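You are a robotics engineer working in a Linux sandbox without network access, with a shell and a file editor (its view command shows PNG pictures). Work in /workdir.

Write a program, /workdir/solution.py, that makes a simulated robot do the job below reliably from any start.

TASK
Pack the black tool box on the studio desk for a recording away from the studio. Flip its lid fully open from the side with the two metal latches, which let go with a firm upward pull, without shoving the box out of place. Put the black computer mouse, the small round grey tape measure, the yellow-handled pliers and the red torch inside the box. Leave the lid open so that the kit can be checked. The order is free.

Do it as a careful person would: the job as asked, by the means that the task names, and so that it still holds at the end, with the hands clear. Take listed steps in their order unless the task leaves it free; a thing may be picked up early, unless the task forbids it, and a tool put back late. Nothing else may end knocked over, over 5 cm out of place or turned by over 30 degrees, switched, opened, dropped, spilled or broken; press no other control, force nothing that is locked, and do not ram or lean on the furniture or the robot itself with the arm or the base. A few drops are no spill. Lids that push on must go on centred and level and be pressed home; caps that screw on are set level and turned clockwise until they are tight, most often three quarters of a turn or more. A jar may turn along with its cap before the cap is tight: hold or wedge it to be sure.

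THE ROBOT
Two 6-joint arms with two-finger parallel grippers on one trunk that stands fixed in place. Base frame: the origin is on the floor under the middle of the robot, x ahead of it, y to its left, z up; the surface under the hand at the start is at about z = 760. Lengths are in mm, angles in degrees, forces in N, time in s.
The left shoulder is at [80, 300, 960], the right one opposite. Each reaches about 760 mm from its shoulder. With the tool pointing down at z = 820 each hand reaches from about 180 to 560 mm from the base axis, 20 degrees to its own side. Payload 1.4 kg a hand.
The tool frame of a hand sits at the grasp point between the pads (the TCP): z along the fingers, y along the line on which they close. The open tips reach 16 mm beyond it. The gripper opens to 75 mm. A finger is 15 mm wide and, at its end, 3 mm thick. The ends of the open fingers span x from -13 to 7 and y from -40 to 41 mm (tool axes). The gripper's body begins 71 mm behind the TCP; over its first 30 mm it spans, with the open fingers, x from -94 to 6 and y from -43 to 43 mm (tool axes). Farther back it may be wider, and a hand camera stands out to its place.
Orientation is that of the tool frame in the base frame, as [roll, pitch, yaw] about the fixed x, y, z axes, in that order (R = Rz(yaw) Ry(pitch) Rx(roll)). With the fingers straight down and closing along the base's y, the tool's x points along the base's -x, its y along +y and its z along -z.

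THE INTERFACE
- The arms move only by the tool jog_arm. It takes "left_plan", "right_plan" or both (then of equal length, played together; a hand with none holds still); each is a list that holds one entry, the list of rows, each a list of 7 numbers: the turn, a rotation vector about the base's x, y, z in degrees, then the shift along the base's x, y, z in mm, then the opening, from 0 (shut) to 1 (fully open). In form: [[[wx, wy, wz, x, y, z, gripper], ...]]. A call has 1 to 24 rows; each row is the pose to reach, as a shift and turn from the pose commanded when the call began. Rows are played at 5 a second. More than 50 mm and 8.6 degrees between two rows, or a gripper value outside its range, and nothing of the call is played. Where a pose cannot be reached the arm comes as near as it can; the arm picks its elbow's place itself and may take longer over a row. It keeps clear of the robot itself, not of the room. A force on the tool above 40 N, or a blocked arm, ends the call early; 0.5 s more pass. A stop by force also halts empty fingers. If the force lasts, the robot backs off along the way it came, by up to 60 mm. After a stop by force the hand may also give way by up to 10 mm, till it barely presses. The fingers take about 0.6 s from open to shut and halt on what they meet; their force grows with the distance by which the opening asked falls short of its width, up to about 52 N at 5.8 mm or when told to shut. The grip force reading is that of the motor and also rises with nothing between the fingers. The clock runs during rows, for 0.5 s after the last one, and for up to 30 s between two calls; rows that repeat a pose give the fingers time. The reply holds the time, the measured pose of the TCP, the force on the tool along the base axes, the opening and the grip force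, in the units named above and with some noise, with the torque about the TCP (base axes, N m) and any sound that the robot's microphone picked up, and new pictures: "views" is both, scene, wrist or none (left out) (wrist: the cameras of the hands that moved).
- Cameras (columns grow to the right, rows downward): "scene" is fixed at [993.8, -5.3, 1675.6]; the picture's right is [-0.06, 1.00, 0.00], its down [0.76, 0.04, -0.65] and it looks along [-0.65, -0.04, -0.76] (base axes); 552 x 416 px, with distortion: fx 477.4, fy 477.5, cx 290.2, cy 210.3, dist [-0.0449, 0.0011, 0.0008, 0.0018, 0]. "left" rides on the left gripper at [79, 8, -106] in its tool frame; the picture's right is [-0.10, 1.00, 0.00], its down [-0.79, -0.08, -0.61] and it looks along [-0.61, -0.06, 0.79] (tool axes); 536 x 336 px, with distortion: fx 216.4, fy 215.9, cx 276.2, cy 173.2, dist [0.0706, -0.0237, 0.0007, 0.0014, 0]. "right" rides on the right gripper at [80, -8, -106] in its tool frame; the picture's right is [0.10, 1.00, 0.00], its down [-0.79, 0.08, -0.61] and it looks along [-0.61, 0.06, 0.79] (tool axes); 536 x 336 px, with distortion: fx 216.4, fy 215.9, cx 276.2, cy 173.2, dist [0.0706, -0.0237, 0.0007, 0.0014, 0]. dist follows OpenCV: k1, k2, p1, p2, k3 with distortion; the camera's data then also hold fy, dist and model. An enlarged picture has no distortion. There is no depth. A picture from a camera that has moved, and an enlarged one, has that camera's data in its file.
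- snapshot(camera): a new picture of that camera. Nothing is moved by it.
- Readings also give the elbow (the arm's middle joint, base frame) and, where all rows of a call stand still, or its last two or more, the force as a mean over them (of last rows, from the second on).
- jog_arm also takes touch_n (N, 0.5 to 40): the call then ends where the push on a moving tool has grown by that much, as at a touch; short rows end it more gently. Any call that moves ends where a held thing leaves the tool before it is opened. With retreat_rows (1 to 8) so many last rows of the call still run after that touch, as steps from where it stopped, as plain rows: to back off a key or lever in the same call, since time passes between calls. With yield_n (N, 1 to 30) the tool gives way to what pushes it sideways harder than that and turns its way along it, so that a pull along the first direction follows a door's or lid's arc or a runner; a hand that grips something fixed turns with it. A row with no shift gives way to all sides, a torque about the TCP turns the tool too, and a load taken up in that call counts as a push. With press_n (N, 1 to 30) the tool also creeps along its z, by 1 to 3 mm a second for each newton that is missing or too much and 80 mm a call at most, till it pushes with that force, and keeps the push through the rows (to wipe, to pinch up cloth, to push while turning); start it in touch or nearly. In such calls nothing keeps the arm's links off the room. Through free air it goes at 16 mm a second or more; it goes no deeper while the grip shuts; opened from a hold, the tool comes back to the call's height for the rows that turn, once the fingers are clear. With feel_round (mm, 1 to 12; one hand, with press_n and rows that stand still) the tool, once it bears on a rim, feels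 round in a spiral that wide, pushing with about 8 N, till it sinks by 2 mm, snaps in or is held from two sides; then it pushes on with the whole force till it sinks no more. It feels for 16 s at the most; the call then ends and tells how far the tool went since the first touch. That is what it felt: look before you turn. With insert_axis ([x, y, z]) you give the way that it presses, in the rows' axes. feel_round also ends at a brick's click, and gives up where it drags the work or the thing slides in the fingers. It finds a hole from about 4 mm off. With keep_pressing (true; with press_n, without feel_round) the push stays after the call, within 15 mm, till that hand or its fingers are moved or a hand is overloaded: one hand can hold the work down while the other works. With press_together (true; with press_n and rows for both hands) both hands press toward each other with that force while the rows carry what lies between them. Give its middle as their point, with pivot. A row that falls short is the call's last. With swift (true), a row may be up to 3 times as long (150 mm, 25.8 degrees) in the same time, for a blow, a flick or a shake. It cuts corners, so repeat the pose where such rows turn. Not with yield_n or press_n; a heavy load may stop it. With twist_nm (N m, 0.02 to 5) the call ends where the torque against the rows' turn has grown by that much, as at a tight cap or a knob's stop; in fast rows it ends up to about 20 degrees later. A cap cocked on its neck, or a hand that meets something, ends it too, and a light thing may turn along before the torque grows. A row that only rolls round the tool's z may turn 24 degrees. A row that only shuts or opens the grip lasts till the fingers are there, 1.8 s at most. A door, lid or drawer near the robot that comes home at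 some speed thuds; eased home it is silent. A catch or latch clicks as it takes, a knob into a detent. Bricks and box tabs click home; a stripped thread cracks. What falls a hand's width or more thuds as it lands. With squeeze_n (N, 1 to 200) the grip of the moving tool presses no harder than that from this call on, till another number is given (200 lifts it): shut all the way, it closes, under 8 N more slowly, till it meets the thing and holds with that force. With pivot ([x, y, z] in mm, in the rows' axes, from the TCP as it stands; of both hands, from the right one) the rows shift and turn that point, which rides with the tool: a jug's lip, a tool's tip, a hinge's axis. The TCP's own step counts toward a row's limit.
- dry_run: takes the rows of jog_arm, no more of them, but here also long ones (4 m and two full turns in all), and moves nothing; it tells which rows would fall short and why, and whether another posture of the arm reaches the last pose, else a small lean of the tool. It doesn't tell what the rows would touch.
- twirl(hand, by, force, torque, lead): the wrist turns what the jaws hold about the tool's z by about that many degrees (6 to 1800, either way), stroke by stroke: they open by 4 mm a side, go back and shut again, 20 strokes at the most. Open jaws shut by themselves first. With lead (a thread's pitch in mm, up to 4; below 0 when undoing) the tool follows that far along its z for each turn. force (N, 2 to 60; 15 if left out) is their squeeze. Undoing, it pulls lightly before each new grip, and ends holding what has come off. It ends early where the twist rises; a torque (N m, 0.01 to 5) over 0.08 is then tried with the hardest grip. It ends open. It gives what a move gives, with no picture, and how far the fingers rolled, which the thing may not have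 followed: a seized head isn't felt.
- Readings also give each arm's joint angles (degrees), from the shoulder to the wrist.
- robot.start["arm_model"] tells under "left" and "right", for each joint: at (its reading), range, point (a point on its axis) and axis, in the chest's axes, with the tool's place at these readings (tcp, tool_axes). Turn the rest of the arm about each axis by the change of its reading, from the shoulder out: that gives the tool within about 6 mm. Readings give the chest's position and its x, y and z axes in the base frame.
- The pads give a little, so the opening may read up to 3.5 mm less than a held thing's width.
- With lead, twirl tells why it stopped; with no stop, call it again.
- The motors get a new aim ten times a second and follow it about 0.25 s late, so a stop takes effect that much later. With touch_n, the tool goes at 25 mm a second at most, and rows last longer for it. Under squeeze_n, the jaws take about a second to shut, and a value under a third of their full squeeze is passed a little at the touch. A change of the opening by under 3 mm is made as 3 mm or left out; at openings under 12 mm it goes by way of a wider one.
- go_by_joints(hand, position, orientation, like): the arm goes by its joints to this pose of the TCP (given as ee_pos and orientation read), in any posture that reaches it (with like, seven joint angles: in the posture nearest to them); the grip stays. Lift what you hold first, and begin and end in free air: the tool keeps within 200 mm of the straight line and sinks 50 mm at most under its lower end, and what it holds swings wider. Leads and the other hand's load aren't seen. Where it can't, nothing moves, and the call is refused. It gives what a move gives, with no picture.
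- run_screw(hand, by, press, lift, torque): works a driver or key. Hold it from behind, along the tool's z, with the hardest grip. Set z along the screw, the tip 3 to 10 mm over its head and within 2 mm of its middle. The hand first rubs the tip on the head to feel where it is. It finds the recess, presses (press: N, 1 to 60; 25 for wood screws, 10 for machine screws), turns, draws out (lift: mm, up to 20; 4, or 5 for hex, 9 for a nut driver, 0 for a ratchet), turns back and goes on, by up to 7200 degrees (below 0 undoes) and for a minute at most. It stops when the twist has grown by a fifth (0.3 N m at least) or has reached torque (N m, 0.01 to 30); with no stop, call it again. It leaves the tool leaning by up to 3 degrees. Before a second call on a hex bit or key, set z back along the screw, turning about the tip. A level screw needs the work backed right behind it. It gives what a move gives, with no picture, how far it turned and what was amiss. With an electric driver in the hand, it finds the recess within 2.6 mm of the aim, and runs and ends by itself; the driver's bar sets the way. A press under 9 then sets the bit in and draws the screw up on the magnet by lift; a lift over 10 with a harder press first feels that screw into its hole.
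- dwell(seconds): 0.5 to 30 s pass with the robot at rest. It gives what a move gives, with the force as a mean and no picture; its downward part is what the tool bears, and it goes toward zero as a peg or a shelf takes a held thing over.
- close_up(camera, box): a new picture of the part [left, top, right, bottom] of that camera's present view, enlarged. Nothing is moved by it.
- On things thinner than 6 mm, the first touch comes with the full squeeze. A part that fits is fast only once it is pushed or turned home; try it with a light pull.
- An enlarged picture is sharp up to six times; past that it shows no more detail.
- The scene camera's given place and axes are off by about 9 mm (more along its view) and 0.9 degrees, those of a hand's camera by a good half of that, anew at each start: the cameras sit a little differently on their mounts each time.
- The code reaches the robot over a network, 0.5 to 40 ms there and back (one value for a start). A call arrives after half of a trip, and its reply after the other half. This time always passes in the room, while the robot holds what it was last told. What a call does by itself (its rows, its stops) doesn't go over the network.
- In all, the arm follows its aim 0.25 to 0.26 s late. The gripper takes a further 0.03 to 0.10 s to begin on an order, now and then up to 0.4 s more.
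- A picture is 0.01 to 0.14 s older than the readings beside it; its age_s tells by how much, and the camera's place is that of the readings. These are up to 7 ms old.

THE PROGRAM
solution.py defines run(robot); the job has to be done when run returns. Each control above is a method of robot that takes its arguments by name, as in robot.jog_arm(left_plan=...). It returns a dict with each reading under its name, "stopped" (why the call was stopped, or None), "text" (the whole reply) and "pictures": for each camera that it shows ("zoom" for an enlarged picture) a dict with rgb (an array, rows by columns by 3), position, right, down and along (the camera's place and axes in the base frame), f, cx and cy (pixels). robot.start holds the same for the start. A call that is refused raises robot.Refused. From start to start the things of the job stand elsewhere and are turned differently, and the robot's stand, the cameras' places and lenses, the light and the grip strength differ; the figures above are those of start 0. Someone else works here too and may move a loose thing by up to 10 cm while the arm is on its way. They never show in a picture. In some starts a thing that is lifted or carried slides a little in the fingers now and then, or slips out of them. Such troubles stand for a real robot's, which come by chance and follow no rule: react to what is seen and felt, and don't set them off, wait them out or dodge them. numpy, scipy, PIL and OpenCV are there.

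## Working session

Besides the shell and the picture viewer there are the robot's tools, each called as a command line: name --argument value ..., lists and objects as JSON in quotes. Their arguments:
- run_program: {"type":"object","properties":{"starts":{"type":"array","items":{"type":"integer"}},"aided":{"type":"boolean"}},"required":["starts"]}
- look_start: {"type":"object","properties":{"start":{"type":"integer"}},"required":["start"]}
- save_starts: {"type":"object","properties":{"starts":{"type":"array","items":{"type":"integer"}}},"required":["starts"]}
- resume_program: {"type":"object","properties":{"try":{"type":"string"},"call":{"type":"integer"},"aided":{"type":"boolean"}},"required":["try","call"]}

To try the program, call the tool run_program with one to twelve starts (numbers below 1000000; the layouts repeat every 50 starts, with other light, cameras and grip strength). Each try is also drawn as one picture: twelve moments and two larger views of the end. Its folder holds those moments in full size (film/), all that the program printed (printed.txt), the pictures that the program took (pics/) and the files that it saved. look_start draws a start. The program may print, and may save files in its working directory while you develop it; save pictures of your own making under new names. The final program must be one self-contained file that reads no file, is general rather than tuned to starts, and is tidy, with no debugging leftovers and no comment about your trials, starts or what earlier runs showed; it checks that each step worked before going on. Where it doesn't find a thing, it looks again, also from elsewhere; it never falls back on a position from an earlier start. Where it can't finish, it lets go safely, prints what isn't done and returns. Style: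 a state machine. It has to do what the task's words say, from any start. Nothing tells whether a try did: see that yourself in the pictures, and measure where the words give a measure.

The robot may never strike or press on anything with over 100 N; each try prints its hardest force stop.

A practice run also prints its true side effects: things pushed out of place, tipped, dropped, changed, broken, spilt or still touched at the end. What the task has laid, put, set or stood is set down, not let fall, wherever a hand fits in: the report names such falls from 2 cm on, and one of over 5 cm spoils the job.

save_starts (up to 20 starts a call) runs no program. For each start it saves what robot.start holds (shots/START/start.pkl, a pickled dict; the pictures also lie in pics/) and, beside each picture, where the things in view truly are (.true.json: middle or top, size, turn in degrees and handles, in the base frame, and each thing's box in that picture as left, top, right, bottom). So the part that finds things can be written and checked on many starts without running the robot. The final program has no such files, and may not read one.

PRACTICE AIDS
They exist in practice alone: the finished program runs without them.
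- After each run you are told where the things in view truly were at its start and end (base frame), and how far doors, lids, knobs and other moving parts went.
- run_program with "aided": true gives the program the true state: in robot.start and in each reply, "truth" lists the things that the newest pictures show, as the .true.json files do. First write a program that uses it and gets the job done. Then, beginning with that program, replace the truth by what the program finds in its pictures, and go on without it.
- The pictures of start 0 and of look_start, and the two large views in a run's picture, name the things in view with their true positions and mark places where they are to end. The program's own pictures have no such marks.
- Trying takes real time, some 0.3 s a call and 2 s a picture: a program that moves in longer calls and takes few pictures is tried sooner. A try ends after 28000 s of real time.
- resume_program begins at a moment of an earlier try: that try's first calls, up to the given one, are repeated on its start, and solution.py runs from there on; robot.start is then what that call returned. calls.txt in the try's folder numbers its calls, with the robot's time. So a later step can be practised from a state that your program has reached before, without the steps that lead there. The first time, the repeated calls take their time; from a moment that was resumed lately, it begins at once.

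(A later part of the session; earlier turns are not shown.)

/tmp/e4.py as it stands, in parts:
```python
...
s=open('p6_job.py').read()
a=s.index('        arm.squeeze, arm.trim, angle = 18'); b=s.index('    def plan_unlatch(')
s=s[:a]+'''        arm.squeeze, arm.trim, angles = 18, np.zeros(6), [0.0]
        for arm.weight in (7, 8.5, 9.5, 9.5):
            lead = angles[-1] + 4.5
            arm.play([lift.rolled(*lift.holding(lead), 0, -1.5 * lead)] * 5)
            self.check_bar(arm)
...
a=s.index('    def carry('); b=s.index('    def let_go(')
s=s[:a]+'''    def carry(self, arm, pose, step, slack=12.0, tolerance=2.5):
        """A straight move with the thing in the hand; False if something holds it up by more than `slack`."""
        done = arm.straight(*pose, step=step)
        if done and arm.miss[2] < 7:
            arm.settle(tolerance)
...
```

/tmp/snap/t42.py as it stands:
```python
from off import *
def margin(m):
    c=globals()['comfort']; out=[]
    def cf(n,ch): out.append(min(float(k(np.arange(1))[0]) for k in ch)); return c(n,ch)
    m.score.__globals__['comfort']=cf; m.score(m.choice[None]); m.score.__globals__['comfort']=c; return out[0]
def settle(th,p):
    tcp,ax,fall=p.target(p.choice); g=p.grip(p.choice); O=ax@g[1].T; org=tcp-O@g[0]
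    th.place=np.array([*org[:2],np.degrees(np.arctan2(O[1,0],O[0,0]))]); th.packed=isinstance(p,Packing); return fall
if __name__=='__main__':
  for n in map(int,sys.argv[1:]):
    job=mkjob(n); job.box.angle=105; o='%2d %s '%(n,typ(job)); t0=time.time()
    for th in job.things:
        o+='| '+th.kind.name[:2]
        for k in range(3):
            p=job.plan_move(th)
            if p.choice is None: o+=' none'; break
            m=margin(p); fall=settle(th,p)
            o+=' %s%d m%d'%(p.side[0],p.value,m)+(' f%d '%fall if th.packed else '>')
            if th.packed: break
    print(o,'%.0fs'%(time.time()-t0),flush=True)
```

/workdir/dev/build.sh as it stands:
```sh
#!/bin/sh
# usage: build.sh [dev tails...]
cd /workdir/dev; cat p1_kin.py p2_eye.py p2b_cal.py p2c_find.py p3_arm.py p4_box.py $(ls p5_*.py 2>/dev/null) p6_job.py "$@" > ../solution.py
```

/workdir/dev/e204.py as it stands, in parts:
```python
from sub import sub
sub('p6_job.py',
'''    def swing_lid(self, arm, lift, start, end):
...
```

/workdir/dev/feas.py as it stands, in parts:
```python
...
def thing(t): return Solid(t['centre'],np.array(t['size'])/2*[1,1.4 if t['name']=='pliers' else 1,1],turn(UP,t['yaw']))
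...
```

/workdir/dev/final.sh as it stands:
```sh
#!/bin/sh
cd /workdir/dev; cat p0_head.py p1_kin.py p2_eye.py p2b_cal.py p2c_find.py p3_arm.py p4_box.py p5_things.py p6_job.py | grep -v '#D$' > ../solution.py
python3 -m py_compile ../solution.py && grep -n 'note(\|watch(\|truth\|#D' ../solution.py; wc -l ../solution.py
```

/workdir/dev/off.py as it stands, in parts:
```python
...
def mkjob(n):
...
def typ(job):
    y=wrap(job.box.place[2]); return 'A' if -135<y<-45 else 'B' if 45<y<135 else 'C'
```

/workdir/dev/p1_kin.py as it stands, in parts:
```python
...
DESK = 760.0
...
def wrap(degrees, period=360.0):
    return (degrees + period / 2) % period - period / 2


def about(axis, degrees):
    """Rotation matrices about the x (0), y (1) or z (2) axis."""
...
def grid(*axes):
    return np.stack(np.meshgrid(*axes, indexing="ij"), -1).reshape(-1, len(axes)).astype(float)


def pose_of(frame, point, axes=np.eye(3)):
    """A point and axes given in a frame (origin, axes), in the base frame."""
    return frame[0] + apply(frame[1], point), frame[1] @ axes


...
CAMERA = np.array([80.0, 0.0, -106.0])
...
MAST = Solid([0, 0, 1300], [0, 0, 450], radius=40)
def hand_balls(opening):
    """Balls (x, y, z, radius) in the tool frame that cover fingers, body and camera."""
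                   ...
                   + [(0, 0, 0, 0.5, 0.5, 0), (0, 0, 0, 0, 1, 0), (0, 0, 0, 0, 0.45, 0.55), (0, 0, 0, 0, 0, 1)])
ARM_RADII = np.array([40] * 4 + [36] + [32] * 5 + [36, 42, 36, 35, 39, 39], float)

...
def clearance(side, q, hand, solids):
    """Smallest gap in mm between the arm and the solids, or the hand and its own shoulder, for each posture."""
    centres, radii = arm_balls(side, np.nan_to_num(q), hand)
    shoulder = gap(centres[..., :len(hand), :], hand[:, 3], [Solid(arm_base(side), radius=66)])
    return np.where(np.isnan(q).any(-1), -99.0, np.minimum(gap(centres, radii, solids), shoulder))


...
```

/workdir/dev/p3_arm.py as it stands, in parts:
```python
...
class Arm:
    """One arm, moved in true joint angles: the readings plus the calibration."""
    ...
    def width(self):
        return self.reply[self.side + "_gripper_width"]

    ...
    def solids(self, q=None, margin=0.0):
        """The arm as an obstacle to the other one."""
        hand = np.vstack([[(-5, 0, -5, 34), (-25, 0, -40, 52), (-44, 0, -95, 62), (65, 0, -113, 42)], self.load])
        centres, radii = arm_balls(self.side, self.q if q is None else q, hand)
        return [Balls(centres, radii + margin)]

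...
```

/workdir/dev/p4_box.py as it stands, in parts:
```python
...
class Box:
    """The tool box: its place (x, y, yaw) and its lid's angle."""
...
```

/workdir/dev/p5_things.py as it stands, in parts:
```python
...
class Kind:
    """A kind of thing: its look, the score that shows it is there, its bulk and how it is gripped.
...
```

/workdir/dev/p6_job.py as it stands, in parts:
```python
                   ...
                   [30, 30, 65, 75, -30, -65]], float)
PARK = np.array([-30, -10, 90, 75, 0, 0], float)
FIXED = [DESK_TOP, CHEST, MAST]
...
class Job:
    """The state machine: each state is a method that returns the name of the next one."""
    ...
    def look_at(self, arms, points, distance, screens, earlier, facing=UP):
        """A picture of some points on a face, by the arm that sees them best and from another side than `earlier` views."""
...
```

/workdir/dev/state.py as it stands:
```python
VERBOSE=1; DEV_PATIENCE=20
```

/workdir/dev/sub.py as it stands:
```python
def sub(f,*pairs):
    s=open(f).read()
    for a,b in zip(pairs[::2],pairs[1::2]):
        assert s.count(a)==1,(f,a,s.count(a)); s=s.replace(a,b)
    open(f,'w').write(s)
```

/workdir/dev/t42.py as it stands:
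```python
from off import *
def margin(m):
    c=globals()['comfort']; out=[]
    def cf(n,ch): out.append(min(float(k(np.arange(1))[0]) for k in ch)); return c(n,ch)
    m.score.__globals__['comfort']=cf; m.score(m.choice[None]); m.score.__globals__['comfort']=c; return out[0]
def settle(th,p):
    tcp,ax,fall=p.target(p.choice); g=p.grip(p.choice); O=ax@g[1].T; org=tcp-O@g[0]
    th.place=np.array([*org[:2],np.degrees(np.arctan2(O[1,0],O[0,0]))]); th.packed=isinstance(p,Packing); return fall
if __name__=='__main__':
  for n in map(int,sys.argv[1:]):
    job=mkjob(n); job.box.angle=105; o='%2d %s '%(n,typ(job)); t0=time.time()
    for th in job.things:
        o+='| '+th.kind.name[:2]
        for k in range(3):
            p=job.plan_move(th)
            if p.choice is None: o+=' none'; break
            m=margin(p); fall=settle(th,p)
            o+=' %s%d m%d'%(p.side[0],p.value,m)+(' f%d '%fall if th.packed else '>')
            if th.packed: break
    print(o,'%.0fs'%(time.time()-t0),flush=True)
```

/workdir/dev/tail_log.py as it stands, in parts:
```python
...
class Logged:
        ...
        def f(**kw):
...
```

```bash
cd /workdir/dev; export OMP_NUM_THREADS=1 OPENBLAS_NUM_THREADS=1
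cat > e205.py <<'EOF'
from sub import sub
sub('p6_job.py', 'PARK = np.array([-30, -10, 90, 75, 0, 0], float)', 'PARK = np.array([-35, -25, 85, 78, 0, 0], float)  # well over the sweep of the lid')
sub('p1_kin.py', 'ARM_RADII = np.array([40] * 4 + [36] + [32] * 5 + [36, 42, 36, 35, 39, 39], float)',
 'ARM_RADII = np.array([40] * 4 + [38, 41, 40, 34, 32, 32, 36, 42] + [36, 35, 39, 39], float)')
EOF
PYTHONPATH=. python3 e205.py; cat t107.py; cat fake.py
```

```text
from t45 import *
import t45
_m=mkjob
def mk(n):
    j=_m(n); p=j.things[0]; p.place[:2]-=about(2,p.place[2])[:2,:2]@(0,-9); 
    if n==25: p.place[0]-=4
    return j
t45.mkjob=mk
for n in map(int,sys.argv[1:]): sim(n)
import sys,runpy,pickle,json,numpy as np,os,io,contextlib
from scipy.spatial.transform import Rotation as Rot
class Fake:
    class Refused(Exception): pass
    def __init__(s,n):
        s.start=pickle.load(open(f'/workdir/shots/{n}/start.pkl','rb'))
        s.start['truth']=json.load(open(f'/workdir/shots/{n}/pics/000_scene.true.json'))['things']; s.s=dict(s.start); s.pics=s.start["pictures"]
    def __getattr__(s,name):
        def f(**kw):
            s.s=dict(s.s)
            for side in('left','right'):
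                if side+'_plan' in kw:
                    w=np.array(kw[side+'_plan'][0][-1])
                    s.s[side+'_ee_pos']=list(np.array(s.s[side+'_ee_pos'])+w[3:6])
                    s.s[side+'_orientation']=list((Rot.from_rotvec(w[:3],degrees=True)*Rot.from_euler('xyz',s.s[side+'_orientation'],degrees=True)).as_euler('xyz',degrees=True))
                    s.s[side+'_gripper_width']=75*w[6]
            s.s["pictures"]=s.pics; return s.s
        return f
if __name__=='__main__':
    g=runpy.run_path('/workdir/solution.py'); os.chdir('/tmp')
    with contextlib.redirect_stdout(io.StringIO()): g['run'](Fake(int(sys.argv[1])))
    print('fake ok')
```

```bash
cd /workdir/dev; cat t45.py
```

```text
# offline: whole choose logic with the truth, routes included
from off import *
from t42 import margin
import off
off.VERBOSE=0
def sim(n):
    job=mkjob(n); o='%2d %s '%(n,typ(job)); t0=time.time()
    for t in job.things: t.seen=True
    for _ in range(60):
        st=job.choose()
        if st=='find': job.thing.seen=True; continue
        if st=='choose': continue
        if st=='finish': break
        if st=='unlatch':
            l,b=job.plan_unlatch(); l2,p=job.plan_lid(); o+='[%s %d %d lid%d] '%(type(b).__name__[0],l.value,b.value,l2.value); job.box.angle=105; continue
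        th,p=job.thing,job.move; m=margin(p); arm=job.arms[p.side]; r=''
        try:
            job.park(arm.other); arm.opening=OPEN; job.go(arm,inverse(arm.side,*backed(*p.hold(),p.choice[4]),nearest=True))
            arm.opening=th.kind.width; arm.play([arm.goal]); arm.load=np.c_[p.load(p.choice),th.kind.balls[:,3]]; th.held=True
            job.go(arm,inverse(arm.side,*backed(*p.target(p.choice)[:2],*p.WAY_OUT[-1]),nearest=True))
        except Failed as e: r='NOPATH'
        arm.load=np.zeros((0,4)); th.held=False; arm.opening=OPEN
        tcp,ax,fall=p.target(p.choice); g=p.grip(p.choice); O=ax@g[1].T; org=tcp-O@g[0]
        th.place=np.array([*org[:2],np.degrees(np.arctan2(O[1,0],O[0,0]))]); th.packed=isinstance(p,Packing); th.waits=True
        o+='%s%s:%s%d m%d%s%s '%(th.kind.name[:2],"'"*int(th.tries),p.side[0],p.value,m,(' f%d s%d'%(fall,np.degrees(np.arccos(min(O[2,2],1)))) if th.packed else '>'),r)+'| '
        try: job.park(arm)
        except Failed: o+='NOPARK '; arm.play([own(arm.side,PARK)])
    print(o,''.join('MISSING '+t.kind.name for t in job.things if not t.packed),'%.0fs'%(time.time()-t0),flush=True)
if __name__=='__main__':
    for n in map(int,sys.argv[1:]): sim(n)
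```

```bash
cd /workdir/dev; export OMP_NUM_THREADS=1 OPENBLAS_NUM_THREADS=1; cat > t144.py <<'EOF'
# offline audit: the whole state machine on a kinematic stand-in, perception stubbed; lists tight moves
from off import *
import off, types, inspect
off.VERBOSE=0
Arm.give=lambda s,q,*a: np.zeros(6); Arm.lag=lambda s,q: np.zeros(6)
Arm.look=lambda s: types.SimpleNamespace(position=pose_of(s.pose,CAMERA)[0])
Job.check_bar=lambda s,a: None
Job.lid_comes=lambda s,a,l: s.tries>2
Job.lies_there=lambda s,*a: True
Kind.fits=lambda s,w: True
Box.fittings=lambda s,v: 0.2*(abs(wrap(s.place[2]-J.home[2]))<1)
Box.fit=lambda s,v,r,a: (np.append(s.place,s.angle),0.5 if a[0]<=s.angle<=a[1] or s.angle<50 and a[0]==0 else 0)
def spot(s,thing,centre,reach,in_box):
    views=[]
    for i in range(3):
        pts=np.append(centre,DESK+20)+grid((-1,1),(-1,1),[0])*(reach/2 if i<2 else 30)
        views.append(s.look_at(s.arms.values(),pts,280,s.box.solids(),views))
    return 1.0,thing.kind,thing.place
Job.spot=spot
_pick=Job.pick
_follow=Arm.follow
def follow(s,line,step,**k):
    st=[f.function for f in inspect.stack()[1:7]]; routed=st[0]=='travel'
    who='/'.join(f for f in st if f not in('travel','go','sim','<module>','straight','<genexpr>','<listcomp>'))
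    if not s.side in J.arms: return
    balls=s.balls if routed else hand_balls(s.opening)[12:]
    groups=dict(box=J.box.solids(),fixed=FIXED+J.bystanders,things=[x for t in J.things if not t.held and (routed or t is not J.thing) for x in t.solids()] or [MAST],arm=s.other.solids())
    for name,sol in groups.items():
        c=clearance(s.side,line,balls,sol)
        if c.min()<(10 if routed else 2): OUT.append('%s %s %s %s[%d %d %d]'%(who,s.side[0],name,'' if routed else 'str',c[0],c.min(),c[-1]))
    return _follow(s,line,step,**k)
_width=Arm.width.fget
Arm.width=property(lambda s: max(_width(s),J.thing.kind.width if J and J.thing and len(s.load) else 0))
def sim(n):
    global J,OUT
    J=None; Arm.follow=_follow; J=job=mkjob(n); Arm.follow=follow; OUT=[]; t0=time.time()
    p=job.things[0]; p.place[:2]-=about(2,p.place[2])[:2,:2]@(0,-9)
    for t in job.things: t.seen=True
    state='find_latches'
    while state!='done' and job.failures<6:
        try: state=getattr(job,state)()
        except Failed as e: OUT.append('FAIL %s: %s'%(state,e)); job.failures+=1; state='recover'
    print(n,typ(job),'%.0fs'%(time.time()-t0),[t.kind.name for t in job.things if not t.packed] or '',' | '.join(OUT),flush=True)
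for n in map(int,sys.argv[1:]):
    try: sim(n)
    except Exception: print(n); traceback.print_exc()
EOF
timeout 560 python3 t144.py 3 5 2>&1 | cut -c1-900
```

```text
3 B 159s  
5 B 120s  unlatch r fixed [60 2 2] | look_at/find_box/unlatch r fixed [2 2 43]
```

```bash
cd /workdir/dev; export OMP_NUM_THREADS=1 OPENBLAS_NUM_THREADS=1; (setsid nohup python3 t144.py 46 33 34 0 1 2 4 6 7 8 9 10 11 12 13 14 15 16 17 18 19 20 21 22 > audit_a.txt 2>&1 &) ; (setsid nohup python3 t144.py 23 24 25 26 27 28 29 30 31 32 35 36 37 38 39 40 41 42 43 44 45 47 48 49 > audit_b.txt 2>&1 &); sleep 3; echo "VERBOSE=1; DEV_PATIENCE=8" > state.py; ./build.sh state.py tail_log.py
```

```text
(no output)
```

run_program --starts '[53,55,96]' --aided true

```text
start 53: the program ran to its end; ended at 968 s after 460 calls; force stops 1, the hardest at 40 N; side effects: none; picture: runs/074_start53/film.png
truly, at the start (base frame, mm): tool box lid middle [499.0, 205.0, 927.0], turned to -0.0 degrees (shut 0.0, open 105.0); computer mouse middle [556.0, -205.0, 779.0], turned 80.0 degrees; tool box middle [498.0, 205.0, 821.0], turned 92.0 degrees; tape measure middle [310.0, 192.0, 793.0], turned -117.0 degrees; pliers middle [376.0, -199.0, 768.0], turned 67.0 degrees; torch middle [285.0, 21.0, 782.0], turned 63.0 degrees; tumbler middle [540.0, -360.0, 806.0], turned -90.0 degrees; mug middle [570.0, -480.0, 807.0], turned -30.0 degrees; controller bounce key middle [720.0, -270.0, 794.0], slid to -0.0 (shut 0.0, open 3.0); controller undo key middle [720.0, -236.0, 794.0], slid to -0.0 (shut 0.0, open 3.0); controller stop key middle [720.0, -202.0, 794.0], slid to -0.0 (shut 0.0, open 3.0); controller play key middle [720.0, -168.0, 794.0], slid to -0.0 (shut 0.0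, open 3.0); controller record key middle [720.0, -134.0, 794.0], slid to -0.0 (shut 0.0, open 3.0); controller level fader middle [765.0, -335.0, 798.0], slid to 35.0 (shut 0.0, open 70.0); notepad middle [430.0, 580.0, 764.0], turned -90.0 degrees; transport controller middle [760.0, -220.0, 775.0], turned -90.0 degrees
truly, at the end (base frame, mm): tool box lid middle [310.0, 209.0, 977.0], turned to 105.0 degrees (shut 0.0, open 105.0); computer mouse middle [480.0, 110.0, 789.0], turned -157.0 degrees; tool box middle [484.0, 217.0, 821.0], turned 93.0 degrees; tape measure middle [524.0, 229.0, 797.0], turned -96.0 degrees; pliers middle [489.0, 298.0, 783.0], turned -91.0 degrees; torch middle [476.0, 211.0, 786.0], turned 114.0 degrees
truly, parts that move: tool box lid turns from 0 (shut) to 105 (open) degrees: -0 at the start, -0 to 105 on the way, 105 at the end; controller bounce key slides from 0 (shut) to 3 (open) mm: -0 at the start, -0 to -0 on the way, -0 at the end; controller undo key slides from 0 (shut) to 3 (open) mm: -0 at the start, -0 to -0 on the way, -0 at the end; controller stop key slides from 0 (shut) to 3 (open) mm: -0 at the start, -0 to -0 on the way, -0 at the end; controller play key slides from 0 (shut) to 3 (open) mm: -0 at the start, -0 to -0 on the way, -0 at the end; controller record key slides from 0 (shut) to 3 (open) mm: -0 at the start, -0 to -0 on the way, -0 at the end; controller level fader slides from 0 (shut) to 70 (open) mm: 35 at the start, 35 to 35 on the way, 35 at the end; controller arm key slides from 0 (shut) to 3 (open) mm: -0 at the start, -0 to -0 on the way, -0 at the end
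]
  over 59.2 true z [142. 212.] tilt 26 
  set 57.6 [0.4 0.  4.1] true z [12. 80.] tilt 24 
  left true z [-7. 65.] tilt 42 [-19.7  11.2  16.1]
  spot 2 True mouse [-80.5 -27.  198.6] 0.39 true z [-7. 65.] tilt 42 [ 60.8  38.2 177.6]
  spot 3 True mouse [-18.8  -0.7 366.6] 0.39 true z [-7. 65.] tilt 42 [-0.9 11.9  9.5]
tape measure Packing left [  0.5  17.4  -1.4   0.1  88.8  12.2 -40.8  15.5  82.   17.4 -11.3] 19.9 loss 0.0 fall 1.31
  hover [-0.6  5.5 -3.2] 0.35 rival [  0.1   0.  179.8] 0.35 true z [ 0. 67.] tilt 1 [6.7 7.2 3.6]
  hover [-0.7  1.2  3.4] 0.32 rival [ 51.6 -12.7 183.8] 0.29 true z [ 0. 67.] tilt 1 [ 7.3  9.2 -1.7]
  down [-2.1  0.4 -3.2] dz 3.71 66.83
  grip 31.8 [-1.1 -1.3 -0.2]
  over 31.8 true z [128. 201.] tilt 10 
  set 31.8 [-1.1 -1.3  5.8] true z [ 4. 76.] tilt 12 
  left true z [ 4. 71.] tilt 1 [-6.   7.2  2.2]
  spot 2 True tape measure [ -3.8  -3.2 178.3] 0.39 true z [ 4. 71.] tilt 1 [  -2.2   10.4 -176.1]
  spot 3 True tape measure [ -3.5  -3.2 179.1] 0.48 true z [ 4. 71.] tilt 1 [  -2.5   10.4 -176.9]
== 364 find t 769
  spot 2 False pliers [  0.7  -7.4 361.7] 0.71 true z [-2. 17.] tilt 1 [14.8  9.4  0.8]
pliers Staging right [  -0.5    5.9   -0.1    1.9   90.   325.5 -139.2   24. ] 8.87 loss 8.0 fall 0.0
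  hover [ 1.3  0.8 -0. ] 0.62 rival [   0.6   -0.5 -360.8] 0.62 true z [-2. 17.] tilt 1 [13.6  8.6  0.8]
  hover [-1.1  1.8  0.2] 0.55 rival [ 0.8 -0.7 -1. ] 0.56 true z [-2. 17.] tilt 1 [14.8  7.   0.6]
  down [-0.2  2.2  2.2] dz -2.15 116.31
  grip 48.2 [-0.3  1.9  2.4]
  over 48.2 true z [68. 88.] tilt 2 
  set 48.2 [ 0.  -0.5  2.4] true z [-1. 19.] tilt 1 
  left true z [-2. 17.] tilt 1 [9.4 2.7 1.2]
  spot 2 False pliers [ -2.2  -0.3 359.9] 0.73 true z [-2. 17.] tilt 1 [11.6  3.   1.3]
pliers Packing left [  0.5  12.8   1.5 -10.2  42.2  95.2 -22.1  18.2  89.9  13.1  -3.1] 15.87 loss 0.0 fall 1.64
  hover [-4.7 -0.7  0.3] 0.66 rival [  -0.    -0.1 -360. ] 0.66 true z [-2. 17.] tilt 1 [16.3  3.7  1. ]
  hover [-0.8 -0.3  0.2] 0.65 rival [  -0.1   -0.1 -360.1] 0.65 true z [-2. 17.] tilt 1 [15.4  3.3  0.8]
  down [-0.2  0.9  2.1] dz -1.94 51.32
  grip 51.4 [ 0.2 -3.8  2.7]
  over 51.4 true z [138. 157.] tilt 3 
  set 51.4 [-0.  -4.5  8.7] true z [ 1. 58.] tilt 13 
  left true z [ 2. 45.] tilt 9 [-13.3   3.9  -1. ]
  spot 2 True pliers [  1.6  -0.2 360.5] 0.63 true z [ 2. 45.] tilt 9 [-14.9   4.   -1.5]
== 451 finish t 931
box fit [-3.3 -2.2 -0.3] 103.21 0.33 0.12
== 460 done t 968
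The kit is in the box and the lid is open.

start 55: the program ran to its end; ended at 893 s after 429 calls; force stops 0; side effects: none; picture: runs/074_start55/film.png
truly, at the start (base frame, mm): tool box lid middle [488.0, 219.0, 927.0], turned to -0.0 degrees (shut 0.0, open 105.0); computer mouse middle [579.0, -248.0, 779.0], turned -128.0 degrees; tool box middle [487.0, 219.0, 821.0], turned 88.0 degrees; tape measure middle [286.0, 130.0, 793.0], turned -61.0 degrees; pliers middle [282.0, -255.0, 768.0], turned -64.0 degrees; torch middle [274.0, -14.0, 782.0], turned 115.0 degrees; tumbler middle [540.0, -360.0, 806.0], turned -90.0 degrees; mug middle [570.0, -480.0, 807.0], turned -30.0 degrees; notepad middle [430.0, 580.0, 764.0], turned -90.0 degrees; controller bounce key middle [720.0, -270.0, 794.0], slid to -0.0 (shut 0.0, open 3.0); controller undo key middle [720.0, -236.0, 794.0], slid to -0.0 (shut 0.0, open 3.0); controller stop key middle [720.0, -202.0, 794.0], slid to -0.0 (shut 0.0, open 3.0); controller play key middle [720.0, -168.0, 794.0], slid to -0.0 (shut 0.0, open 3.0); controller record key middle [720.0, -134.0, 794.0], slid to -0.0 (shut 0.0, open 3.0); controller level fader middle [765.0, -335.0, 798.0], slid to 35.0 (shut 0.0, open 70.0); water bottle middle [640.0, 540.0, 866.0], turned -90.0 degrees
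truly, at the end (base frame, mm): tool box lid middle [313.0, 221.0, 977.0], turned to 105.0 degrees (shut 0.0, open 105.0); computer mouse middle [488.0, 211.0, 783.0], turned -28.0 degrees; tool box middle [487.0, 218.0, 821.0], turned 89.0 degrees; tape measure middle [480.0, 81.0, 797.0], turned -96.0 degrees; pliers middle [469.0, 311.0, 772.0], turned 72.0 degrees; torch middle [459.0, 282.0, 796.0], turned -117.0 degrees
truly, parts that move: tool box lid turns from 0 (shut) to 105 (open) degrees: -0 at the start, -0 to 105 on the way, 105 at the end; controller bounce key slides from 0 (shut) to 3 (open) mm: -0 at the start, -0 to -0 on the way, -0 at the end; controller undo key slides from 0 (shut) to 3 (open) mm: -0 at the start, -0 to -0 on the way, -0 at the end; controller stop key slides from 0 (shut) to 3 (open) mm: -0 at the start, -0 to -0 on the way, -0 at the end; controller play key slides from 0 (shut) to 3 (open) mm: -0 at the start, -0 to -0 on the way, -0 at the end; controller record key slides from 0 (shut) to 3 (open) mm: -0 at the start, -0 to -0 on the way, -0 at the end; controller level fader slides from 0 (shut) to 70 (open) mm: 35 at the start, 35 to 35 on the way, 35 at the end; controller arm key slides from 0 (shut) to 3 (open) mm: -0 at the start, -0 to -0 on the way, -0 at the end
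2 
  left true z [ 4. 71.] tilt 1 [  2.5  -3.4 179.6]
  spot 2 True tape measure [  3.9   9.9 184.8] 0.29 true z [ 4. 71.] tilt 1 [ -1.4 -13.3  -5.2]
  spot 3 True tape measure [ -2.9 -13.8 171.9] 0.31 true z [ 4. 71.] tilt 1 [ 5.3 10.4  7.8]
  spot 4 True tape measure [ -4.1  -4.9 181.7] 0.38 true z [ 4. 71.] tilt 1 [ 6.6  1.5 -2.1]
mouse Packing right [-0.5 26.8 -1.5  1.5 82.6 -6.2 -0.4 41.7 64.3 52.3 16.8] 12.56 loss 0.0 fall 19.1
  hover [ 2.  -1.5  0.6] 0.42 rival [-0.   0.1  0.2] 0.42 true z [ 0. 38.] tilt 0 [7.5 8.7 6.7]
  hover [  2.7 -10.    2.8] 0.26 rival [  75.6   96.2 -263.7] 0.46 true z [ 0. 38.] tilt 0 [ 6.2 17.5  4.2]
  down [2.  2.1 0.9] dz -1.72 68.92
  grip 59.2 [1.8 3.1 1. ]
  over 59.2 true z [112. 209.] tilt 30 
  set 58.0 [3.2 1.5 5.2] true z [-11.  90.] tilt 33 
  left true z [ 4. 42.] tilt 0 [ 3.7 -5.1  5.7]
  spot 2 True mouse [  1.8  -5.6 190. ] 0.48 true z [ 4. 42.] tilt 0 [  1.9   0.5 175.6]
== 328 find t 688
  spot 2 False pliers [  0.8  -2.3 356.6] 0.66 true z [-2. 17.] tilt 1 [ 6.1 -2.4 -1.1]
pliers Packing left [ -0.5  25.7  -2.5 -11.1  86.   81.1  32.3  11.1  72.   19.9   8.3] 11.71 loss 0.0 fall 8.31
  hover [ 5.8 -4.7 -1.2] 0.56 rival [0. 0. 0.] 0.56 true z [-2. 17.] tilt 1 [0.3 2.3 0.1]
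  hover [ 1.3 -3.7 -0.4] 0.52 rival [ 0.2 -0.1  0.2] 0.52 true z [-2. 17.] tilt 1 [1.1 2.1 0.2]
  down [-1.3  0.5 -2.9] dz 3.11 31.11
  grip 51.5 [-1.2  1.9 -2.3]
  over 51.6 true z [134. 172.] tilt 11 
  set 51.6 [ 1.1 -1.  -0.6] true z [-1. 35.] tilt 10 
  left true z [ 2. 21.] tilt 1 [14.   3.5 -0.6]
  spot 2 True pliers [  2.4  -0.3 358.7] 0.72 true z [ 2. 21.] tilt 1 [11.7  3.8  0.6]
== 373 find t 772
  spot 2 False torch [-2.2 -7.2  1.3] 0.67 true z [ 0. 44.] tilt 0 [ 8.  -3.8  0.8]
torch Packing left [  0.5   2.7   9.  -19.6  90.   81.3  19.6  42.5  65.3   9.9   2.7] 10.67 loss 0.0 fall 17.74
  hover [ 1.5 -7.2  0.5] 0.57 rival [ 0.1 -0.1  0.1] 0.57 true z [ 0. 44.] tilt 0 [6.5 3.5 0.3]
  hover [ 2.  -0.3  0.5] 0.54 rival [-0.1  0.  -0.1] 0.54 true z [ 0. 44.] tilt 0 [ 5.   3.1 -0.2]
  down [ 0.5 -0.1 -1.6] dz 1.52 82.56
  grip 29.0 [2.3 0.  0.4]
  over 28.7 true z [142. 217.] tilt 13 
  set 28.7 [ 0.  -0.3  1.5] true z [ 8. 83.] tilt 13 
  left true z [ 2. 70.] tilt 11 [-0.6  4.3 -1.9]
  spot 2 True torch [ -1.3  -1.8 355.8] 0.52 true z [ 2. 70.] tilt 11 [0.7 6.1 2.3]
== 418 finish t 855
box fit [-5.8  8.9  0.1] 102.93 0.3 0.16
box fit [-4.2  4.7 -0.4] 103.49 0.31 0.19
== 429 done t 893
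The kit is in the box and the lid is open.

start 96: the program ran to its end; ended at 858 s after 420 calls; force stops 1, the hardest at 40 N; side effects: none; picture: runs/074_start96/film.png
truly, at the start (base frame, mm): tool box lid middle [531.0, 210.0, 927.0], turned to -0.0 degrees (shut 0.0, open 105.0); computer mouse middle [474.0, -207.0, 779.0], turned 118.0 degrees; tool box middle [530.0, 210.0, 821.0], turned 103.0 degrees; tape measure middle [332.0, 231.0, 793.0], turned 45.0 degrees; pliers middle [297.0, -142.0, 768.0], turned -7.0 degrees; torch middle [357.0, -52.0, 782.0], turned -1.0 degrees; tumbler middle [540.0, -360.0, 806.0], turned -90.0 degrees; mug middle [570.0, -480.0, 807.0], turned -30.0 degrees; controller bounce key middle [720.0, -270.0, 794.0], slid to -0.0 (shut 0.0, open 3.0); controller undo key middle [720.0, -236.0, 794.0], slid to -0.0 (shut 0.0, open 3.0); controller stop key middle [720.0, -202.0, 794.0], slid to -0.0 (shut 0.0, open 3.0); controller play key middle [720.0, -168.0, 794.0], slid to -0.0 (shut 0.0, open 3.0); controller record key middle [720.0, -134.0, 794.0], slid to -0.0 (shut 0.0, open 3.0); notepad middle [430.0, 580.0, 764.0], turned -90.0 degrees; controller level fader middle [765.0, -335.0, 798.0], slid to 35.0 (shut 0.0, open 70.0); transport controller middle [760.0, -220.0, 775.0], turned -90.0 degrees
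truly, at the end (base frame, mm): tool box lid middle [354.0, 177.0, 977.0], turned to 105.0 degrees (shut 0.0, open 105.0); computer mouse middle [527.0, 171.0, 796.0], turned 175.0 degrees; tool box middle [524.0, 217.0, 821.0], turned 103.0 degrees; tape measure middle [551.0, 263.0, 797.0], turned -68.0 degrees; pliers middle [535.0, 204.0, 772.0], turned 106.0 degrees; torch middle [479.0, 291.0, 787.0], turned 95.0 degrees
truly, parts that move: tool box lid turns from 0 (shut) to 105 (open) degrees: -0 at the start, -0 to 105 on the way, 105 at the end; controller bounce key slides from 0 (shut) to 3 (open) mm: -0 at the start, -0 to -0 on the way, -0 at the end; controller undo key slides from 0 (shut) to 3 (open) mm: -0 at the start, -0 to -0 on the way, -0 at the end; controller stop key slides from 0 (shut) to 3 (open) mm: -0 at the start, -0 to -0 on the way, -0 at the end; controller play key slides from 0 (shut) to 3 (open) mm: -0 at the start, -0 to -0 on the way, -0 at the end; controller record key slides from 0 (shut) to 3 (open) mm: -0 at the start, -0 to -0 on the way, -0 at the end; controller level fader slides from 0 (shut) to 70 (open) mm: 35 at the start, 35 to 35 on the way, 35 at the end; controller arm key slides from 0 (shut) to 3 (open) mm: -0 at the start, -0 to -0 on the way, -0 at the end
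 44.] tilt 0 [10.3  4.3 -1.3]
  hover [2.  1.4 0.4] 0.4 rival [-0.3  0.1  0. ] 0.4 true z [ 0. 44.] tilt 0 [ 7.8  2.7 -1.8]
  down [ 1.   0.4 -1.5] dz 1.17 56.52
  grip 28.1 [ 1.3 -0.4  2.4]
  over 28.1 true z [126. 190.] tilt 17 
  set 28.1 [ 0.7 -0.7  2.9] true z [-3. 61.] tilt 18 
  left true z [-1. 55.] tilt 16 [ 6.1 -1.  -1. ]
  spot 2 True torch [-1.8 -2.5 -0.3] 0.56 true z [-1. 55.] tilt 16 [ 7.9  1.4 -0.7]
mouse Staging right [   0.5    5.7   -0.6   -0.3   90.   325.4 -169.7 -137.8] 6.57 loss 8.0 fall 0.0
  hover [-4.9  1.6  0.7] 0.49 rival [ 0.  -0.2 -0.1] 0.49 true z [ 0. 38.] tilt 0 [12.9  0.4 -6.5]
  hover [ 1.2  1.2 -2.8] 0.45 rival [83.  50.9 86.8] 0.35 true z [ 0. 38.] tilt 0 [11.1 -1.2 -3.8]
  down [2.2 1.9 3.7] dz -3.9 86.67
  grip 61.6 [2.1 2.2 3.7]
  over 61.6 true z [ 68. 112.] tilt 5 
  set 61.6 [-1.  -0.6  0.9] true z [-2. 42.] tilt 6 
  left true z [ 0. 38.] tilt 0 [12.6  1.3 -2.1]
  spot 2 False mouse [  1.9   0.1 361.4] 0.53 true z [ 0. 38.] tilt 0 [10.7  1.2 -3.5]
mouse Packing left [  0.5  -0.8  -5.4  -1.3  87.5 -44.8   6.3  26.8  85.7  -0.1  -9. ] 14.17 loss 0.0 fall 15.37
  hover [-1.3 -5.2 -0.1] 0.48 rival [   3.4    0.2 -181.4] 0.38 true z [ 0. 38.] tilt 0 [12.   6.4 -3.4]
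  hover [ 0.6 -1.9 -4. ] 0.43 rival [ 0.4 -0.6 -3.2] 0.46 true z [ 0. 38.] tilt 0 [11.   8.1  0.6]
  down [-0.2  0.1  1.1] dz -1.12 45.08
  grip 62.3 [-0.7  0.7  1.6]
  over 62.3 true z [160. 203.] tilt 4 
  set 62.3 [ 0.5 -0.4 -0.9] true z [21. 64.] tilt 4 
  left true z [14. 59.] tilt 6 [ 7.3  1.6 -0.6]
  spot 2 True mouse [  8.6  -4.  185.2] 0.43 true z [14. 59.] tilt 6 [ -1.3   5.6 174.2]
  spot 3 True mouse [  0.6  -2.3 360.4] 0.44 true z [14. 59.] tilt 6 [ 6.7  3.9 -1. ]
tape measure Packing left [ -0.5  -1.1   0.1   0.1  90.   40.4 -33.   38.6 111.7  -1.2  -4.2] 20.07 loss 0.0 fall 0.68
  hover [ 0.9  1.9 -0.3] 0.31 rival [-1.  -7.1  0.6] 0.32 true z [ 0. 67.] tilt 1 [  8.1   0.6 179.7]
  hover [ 1.2 -1.6 -4. ] 0.32 rival [-0.   0.  -0.2] 0.32 true z [ 0. 67.] tilt 1 [   7.7    3.8 -176.5]
  down [-1.5  2.2 -2.6] dz 2.59 104.22
  grip 32.0 [-0.5  0.8 -1.5]
  over 31.7 true z [130. 203.] tilt 5 
  set 31.7 [1.2 0.2 2.9] true z [ 3. 78.] tilt 6 
  left true z [ 4. 71.] tilt 1 [  10.6   -1.2 -179.8]
  spot 2 True tape measure [  0.8  -1.2 180.4] 0.44 true z [ 4. 71.] tilt 1 [ 9.8  0.  -0.2]
== 404 finish t 800
box fit [ 2.3 -1.5  0.5] 105.2 0.28 0.2
box fit [-11.8  -0.3   0.1] 101.52 0.4 0.18
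== 420 done t 858
The kit is in the box and the lid is open.
```

```bash
cd /workdir; ps aux | grep t144 | head; wc dev/audit_a.txt dev/audit_b.txt; cat dev/audit_a.txt | cut -c1-220 | head -120
```

```text
agent    12379  0.0  0.0   4320  2620 ?        S    21:59   0:00 grep t144
 1  7 47 dev/audit_a.txt
 1  7 47 dev/audit_b.txt
 2 14 94 total
bash: line 339: setsid: command not found
```

```bash
cd /workdir; cat dev/audit_b.txt | cut -c1-220 | head -120; cat dev/t144.py; wc -l dev/p*.py; cat dev/final.sh dev/build.sh
```

```text
bash: line 339: setsid: command not found
# offline audit: the whole state machine on a kinematic stand-in, perception stubbed; lists tight moves
from off import *
import off, types, inspect
off.VERBOSE=0
Arm.give=lambda s,q,*a: np.zeros(6); Arm.lag=lambda s,q: np.zeros(6)
Arm.look=lambda s: types.SimpleNamespace(position=pose_of(s.pose,CAMERA)[0])
Job.check_bar=lambda s,a: None
Job.lid_comes=lambda s,a,l: s.tries>2
Job.lies_there=lambda s,*a: True
Kind.fits=lambda s,w: True
Box.fittings=lambda s,v: 0.2*(abs(wrap(s.place[2]-J.home[2]))<1)
Box.fit=lambda s,v,r,a: (np.append(s.place,s.angle),0.5 if a[0]<=s.angle<=a[1] or s.angle<50 and a[0]==0 else 0)
def spot(s,thing,centre,reach,in_box):
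    views=[]
    for i in range(3):
        pts=np.append(centre,DESK+20)+grid((-1,1),(-1,1),[0])*(reach/2 if i<2 else 30)
        views.append(s.look_at(s.arms.values(),pts,280,s.box.solids(),views))
    return 1.0,thing.kind,thing.place
Job.spot=spot
_pick=Job.pick
_follow=Arm.follow
def follow(s,line,step,**k):
    st=[f.function for f in inspect.stack()[1:7]]; routed=st[0]=='travel'
    who='/'.join(f for f in st if f not in('travel','go','sim','<module>','straight','<genexpr>','<listcomp>'))
    if not s.side in J.arms: return
    balls=s.balls if routed else hand_balls(s.opening)[12:]
    groups=dict(box=J.box.solids(),fixed=FIXED+J.bystanders,things=[x for t in J.things if not t.held and (routed or t is not J.thing) for x in t.solids()] or [MAST],arm=s.other.solids())
    for name,sol in groups.items():
        c=clearance(s.side,line,balls,sol)
        if c.min()<(10 if routed else 2): OUT.append('%s %s %s %s[%d %d %d]'%(who,s.side[0],name,'' if routed else 'str',c[0],c.min(),c[-1]))
    return _follow(s,line,step,**k)
_width=Arm.width.fget
Arm.width=property(lambda s: max(_width(s),J.thing.kind.width if J and J.thing and len(s.load) else 0))
def sim(n):
    global J,OUT
    J=None; Arm.follow=_follow; J=job=mkjob(n); Arm.follow=follow; OUT=[]; t0=time.time()
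    p=job.things[0]; p.place[:2]-=about(2,p.place[2])[:2,:2]@(0,-9)
    for t in job.things: t.seen=True
    state='find_latches'
    while state!='done' and job.failures<6:
        try: state=getattr(job,state)()
        except Failed as e: OUT.append('FAIL %s: %s'%(state,e)); job.failures+=1; state='recover'
    print(n,typ(job),'%.0fs'%(time.time()-t0),[t.kind.name for t in job.things if not t.packed] or '',' | '.join(OUT),flush=True)
for n in map(int,sys.argv[1:]):
    try: sim(n)
    except Exception: print(n); traceback.print_exc()
     8 dev/p0_head.py
   323 dev/p1_kin.py
   130 dev/p2_eye.py
    99 dev/p2b_cal.py
   173 dev/p2c_find.py
   176 dev/p3_arm.py
   259 dev/p4_box.py
   265 dev/p5_things.py
   668 dev/p6_job.py
    51 dev/probe_bot.py
    40 dev/probe_latch.py
  2192 total
#!/bin/sh
cd /workdir/dev; cat p0_head.py p1_kin.py p2_eye.py p2b_cal.py p2c_find.py p3_arm.py p4_box.py p5_things.py p6_job.py | grep -v '#D$' > ../solution.py
python3 -m py_compile ../solution.py && grep -n 'note(\|watch(\|truth\|#D' ../solution.py; wc -l ../solution.py
#!/bin/sh
# usage: build.sh [dev tails...]
cd /workdir/dev; cat p1_kin.py p2_eye.py p2b_cal.py p2c_find.py p3_arm.py p4_box.py $(ls p5_*.py 2>/dev/null) p6_job.py "$@" > ../solution.py
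```

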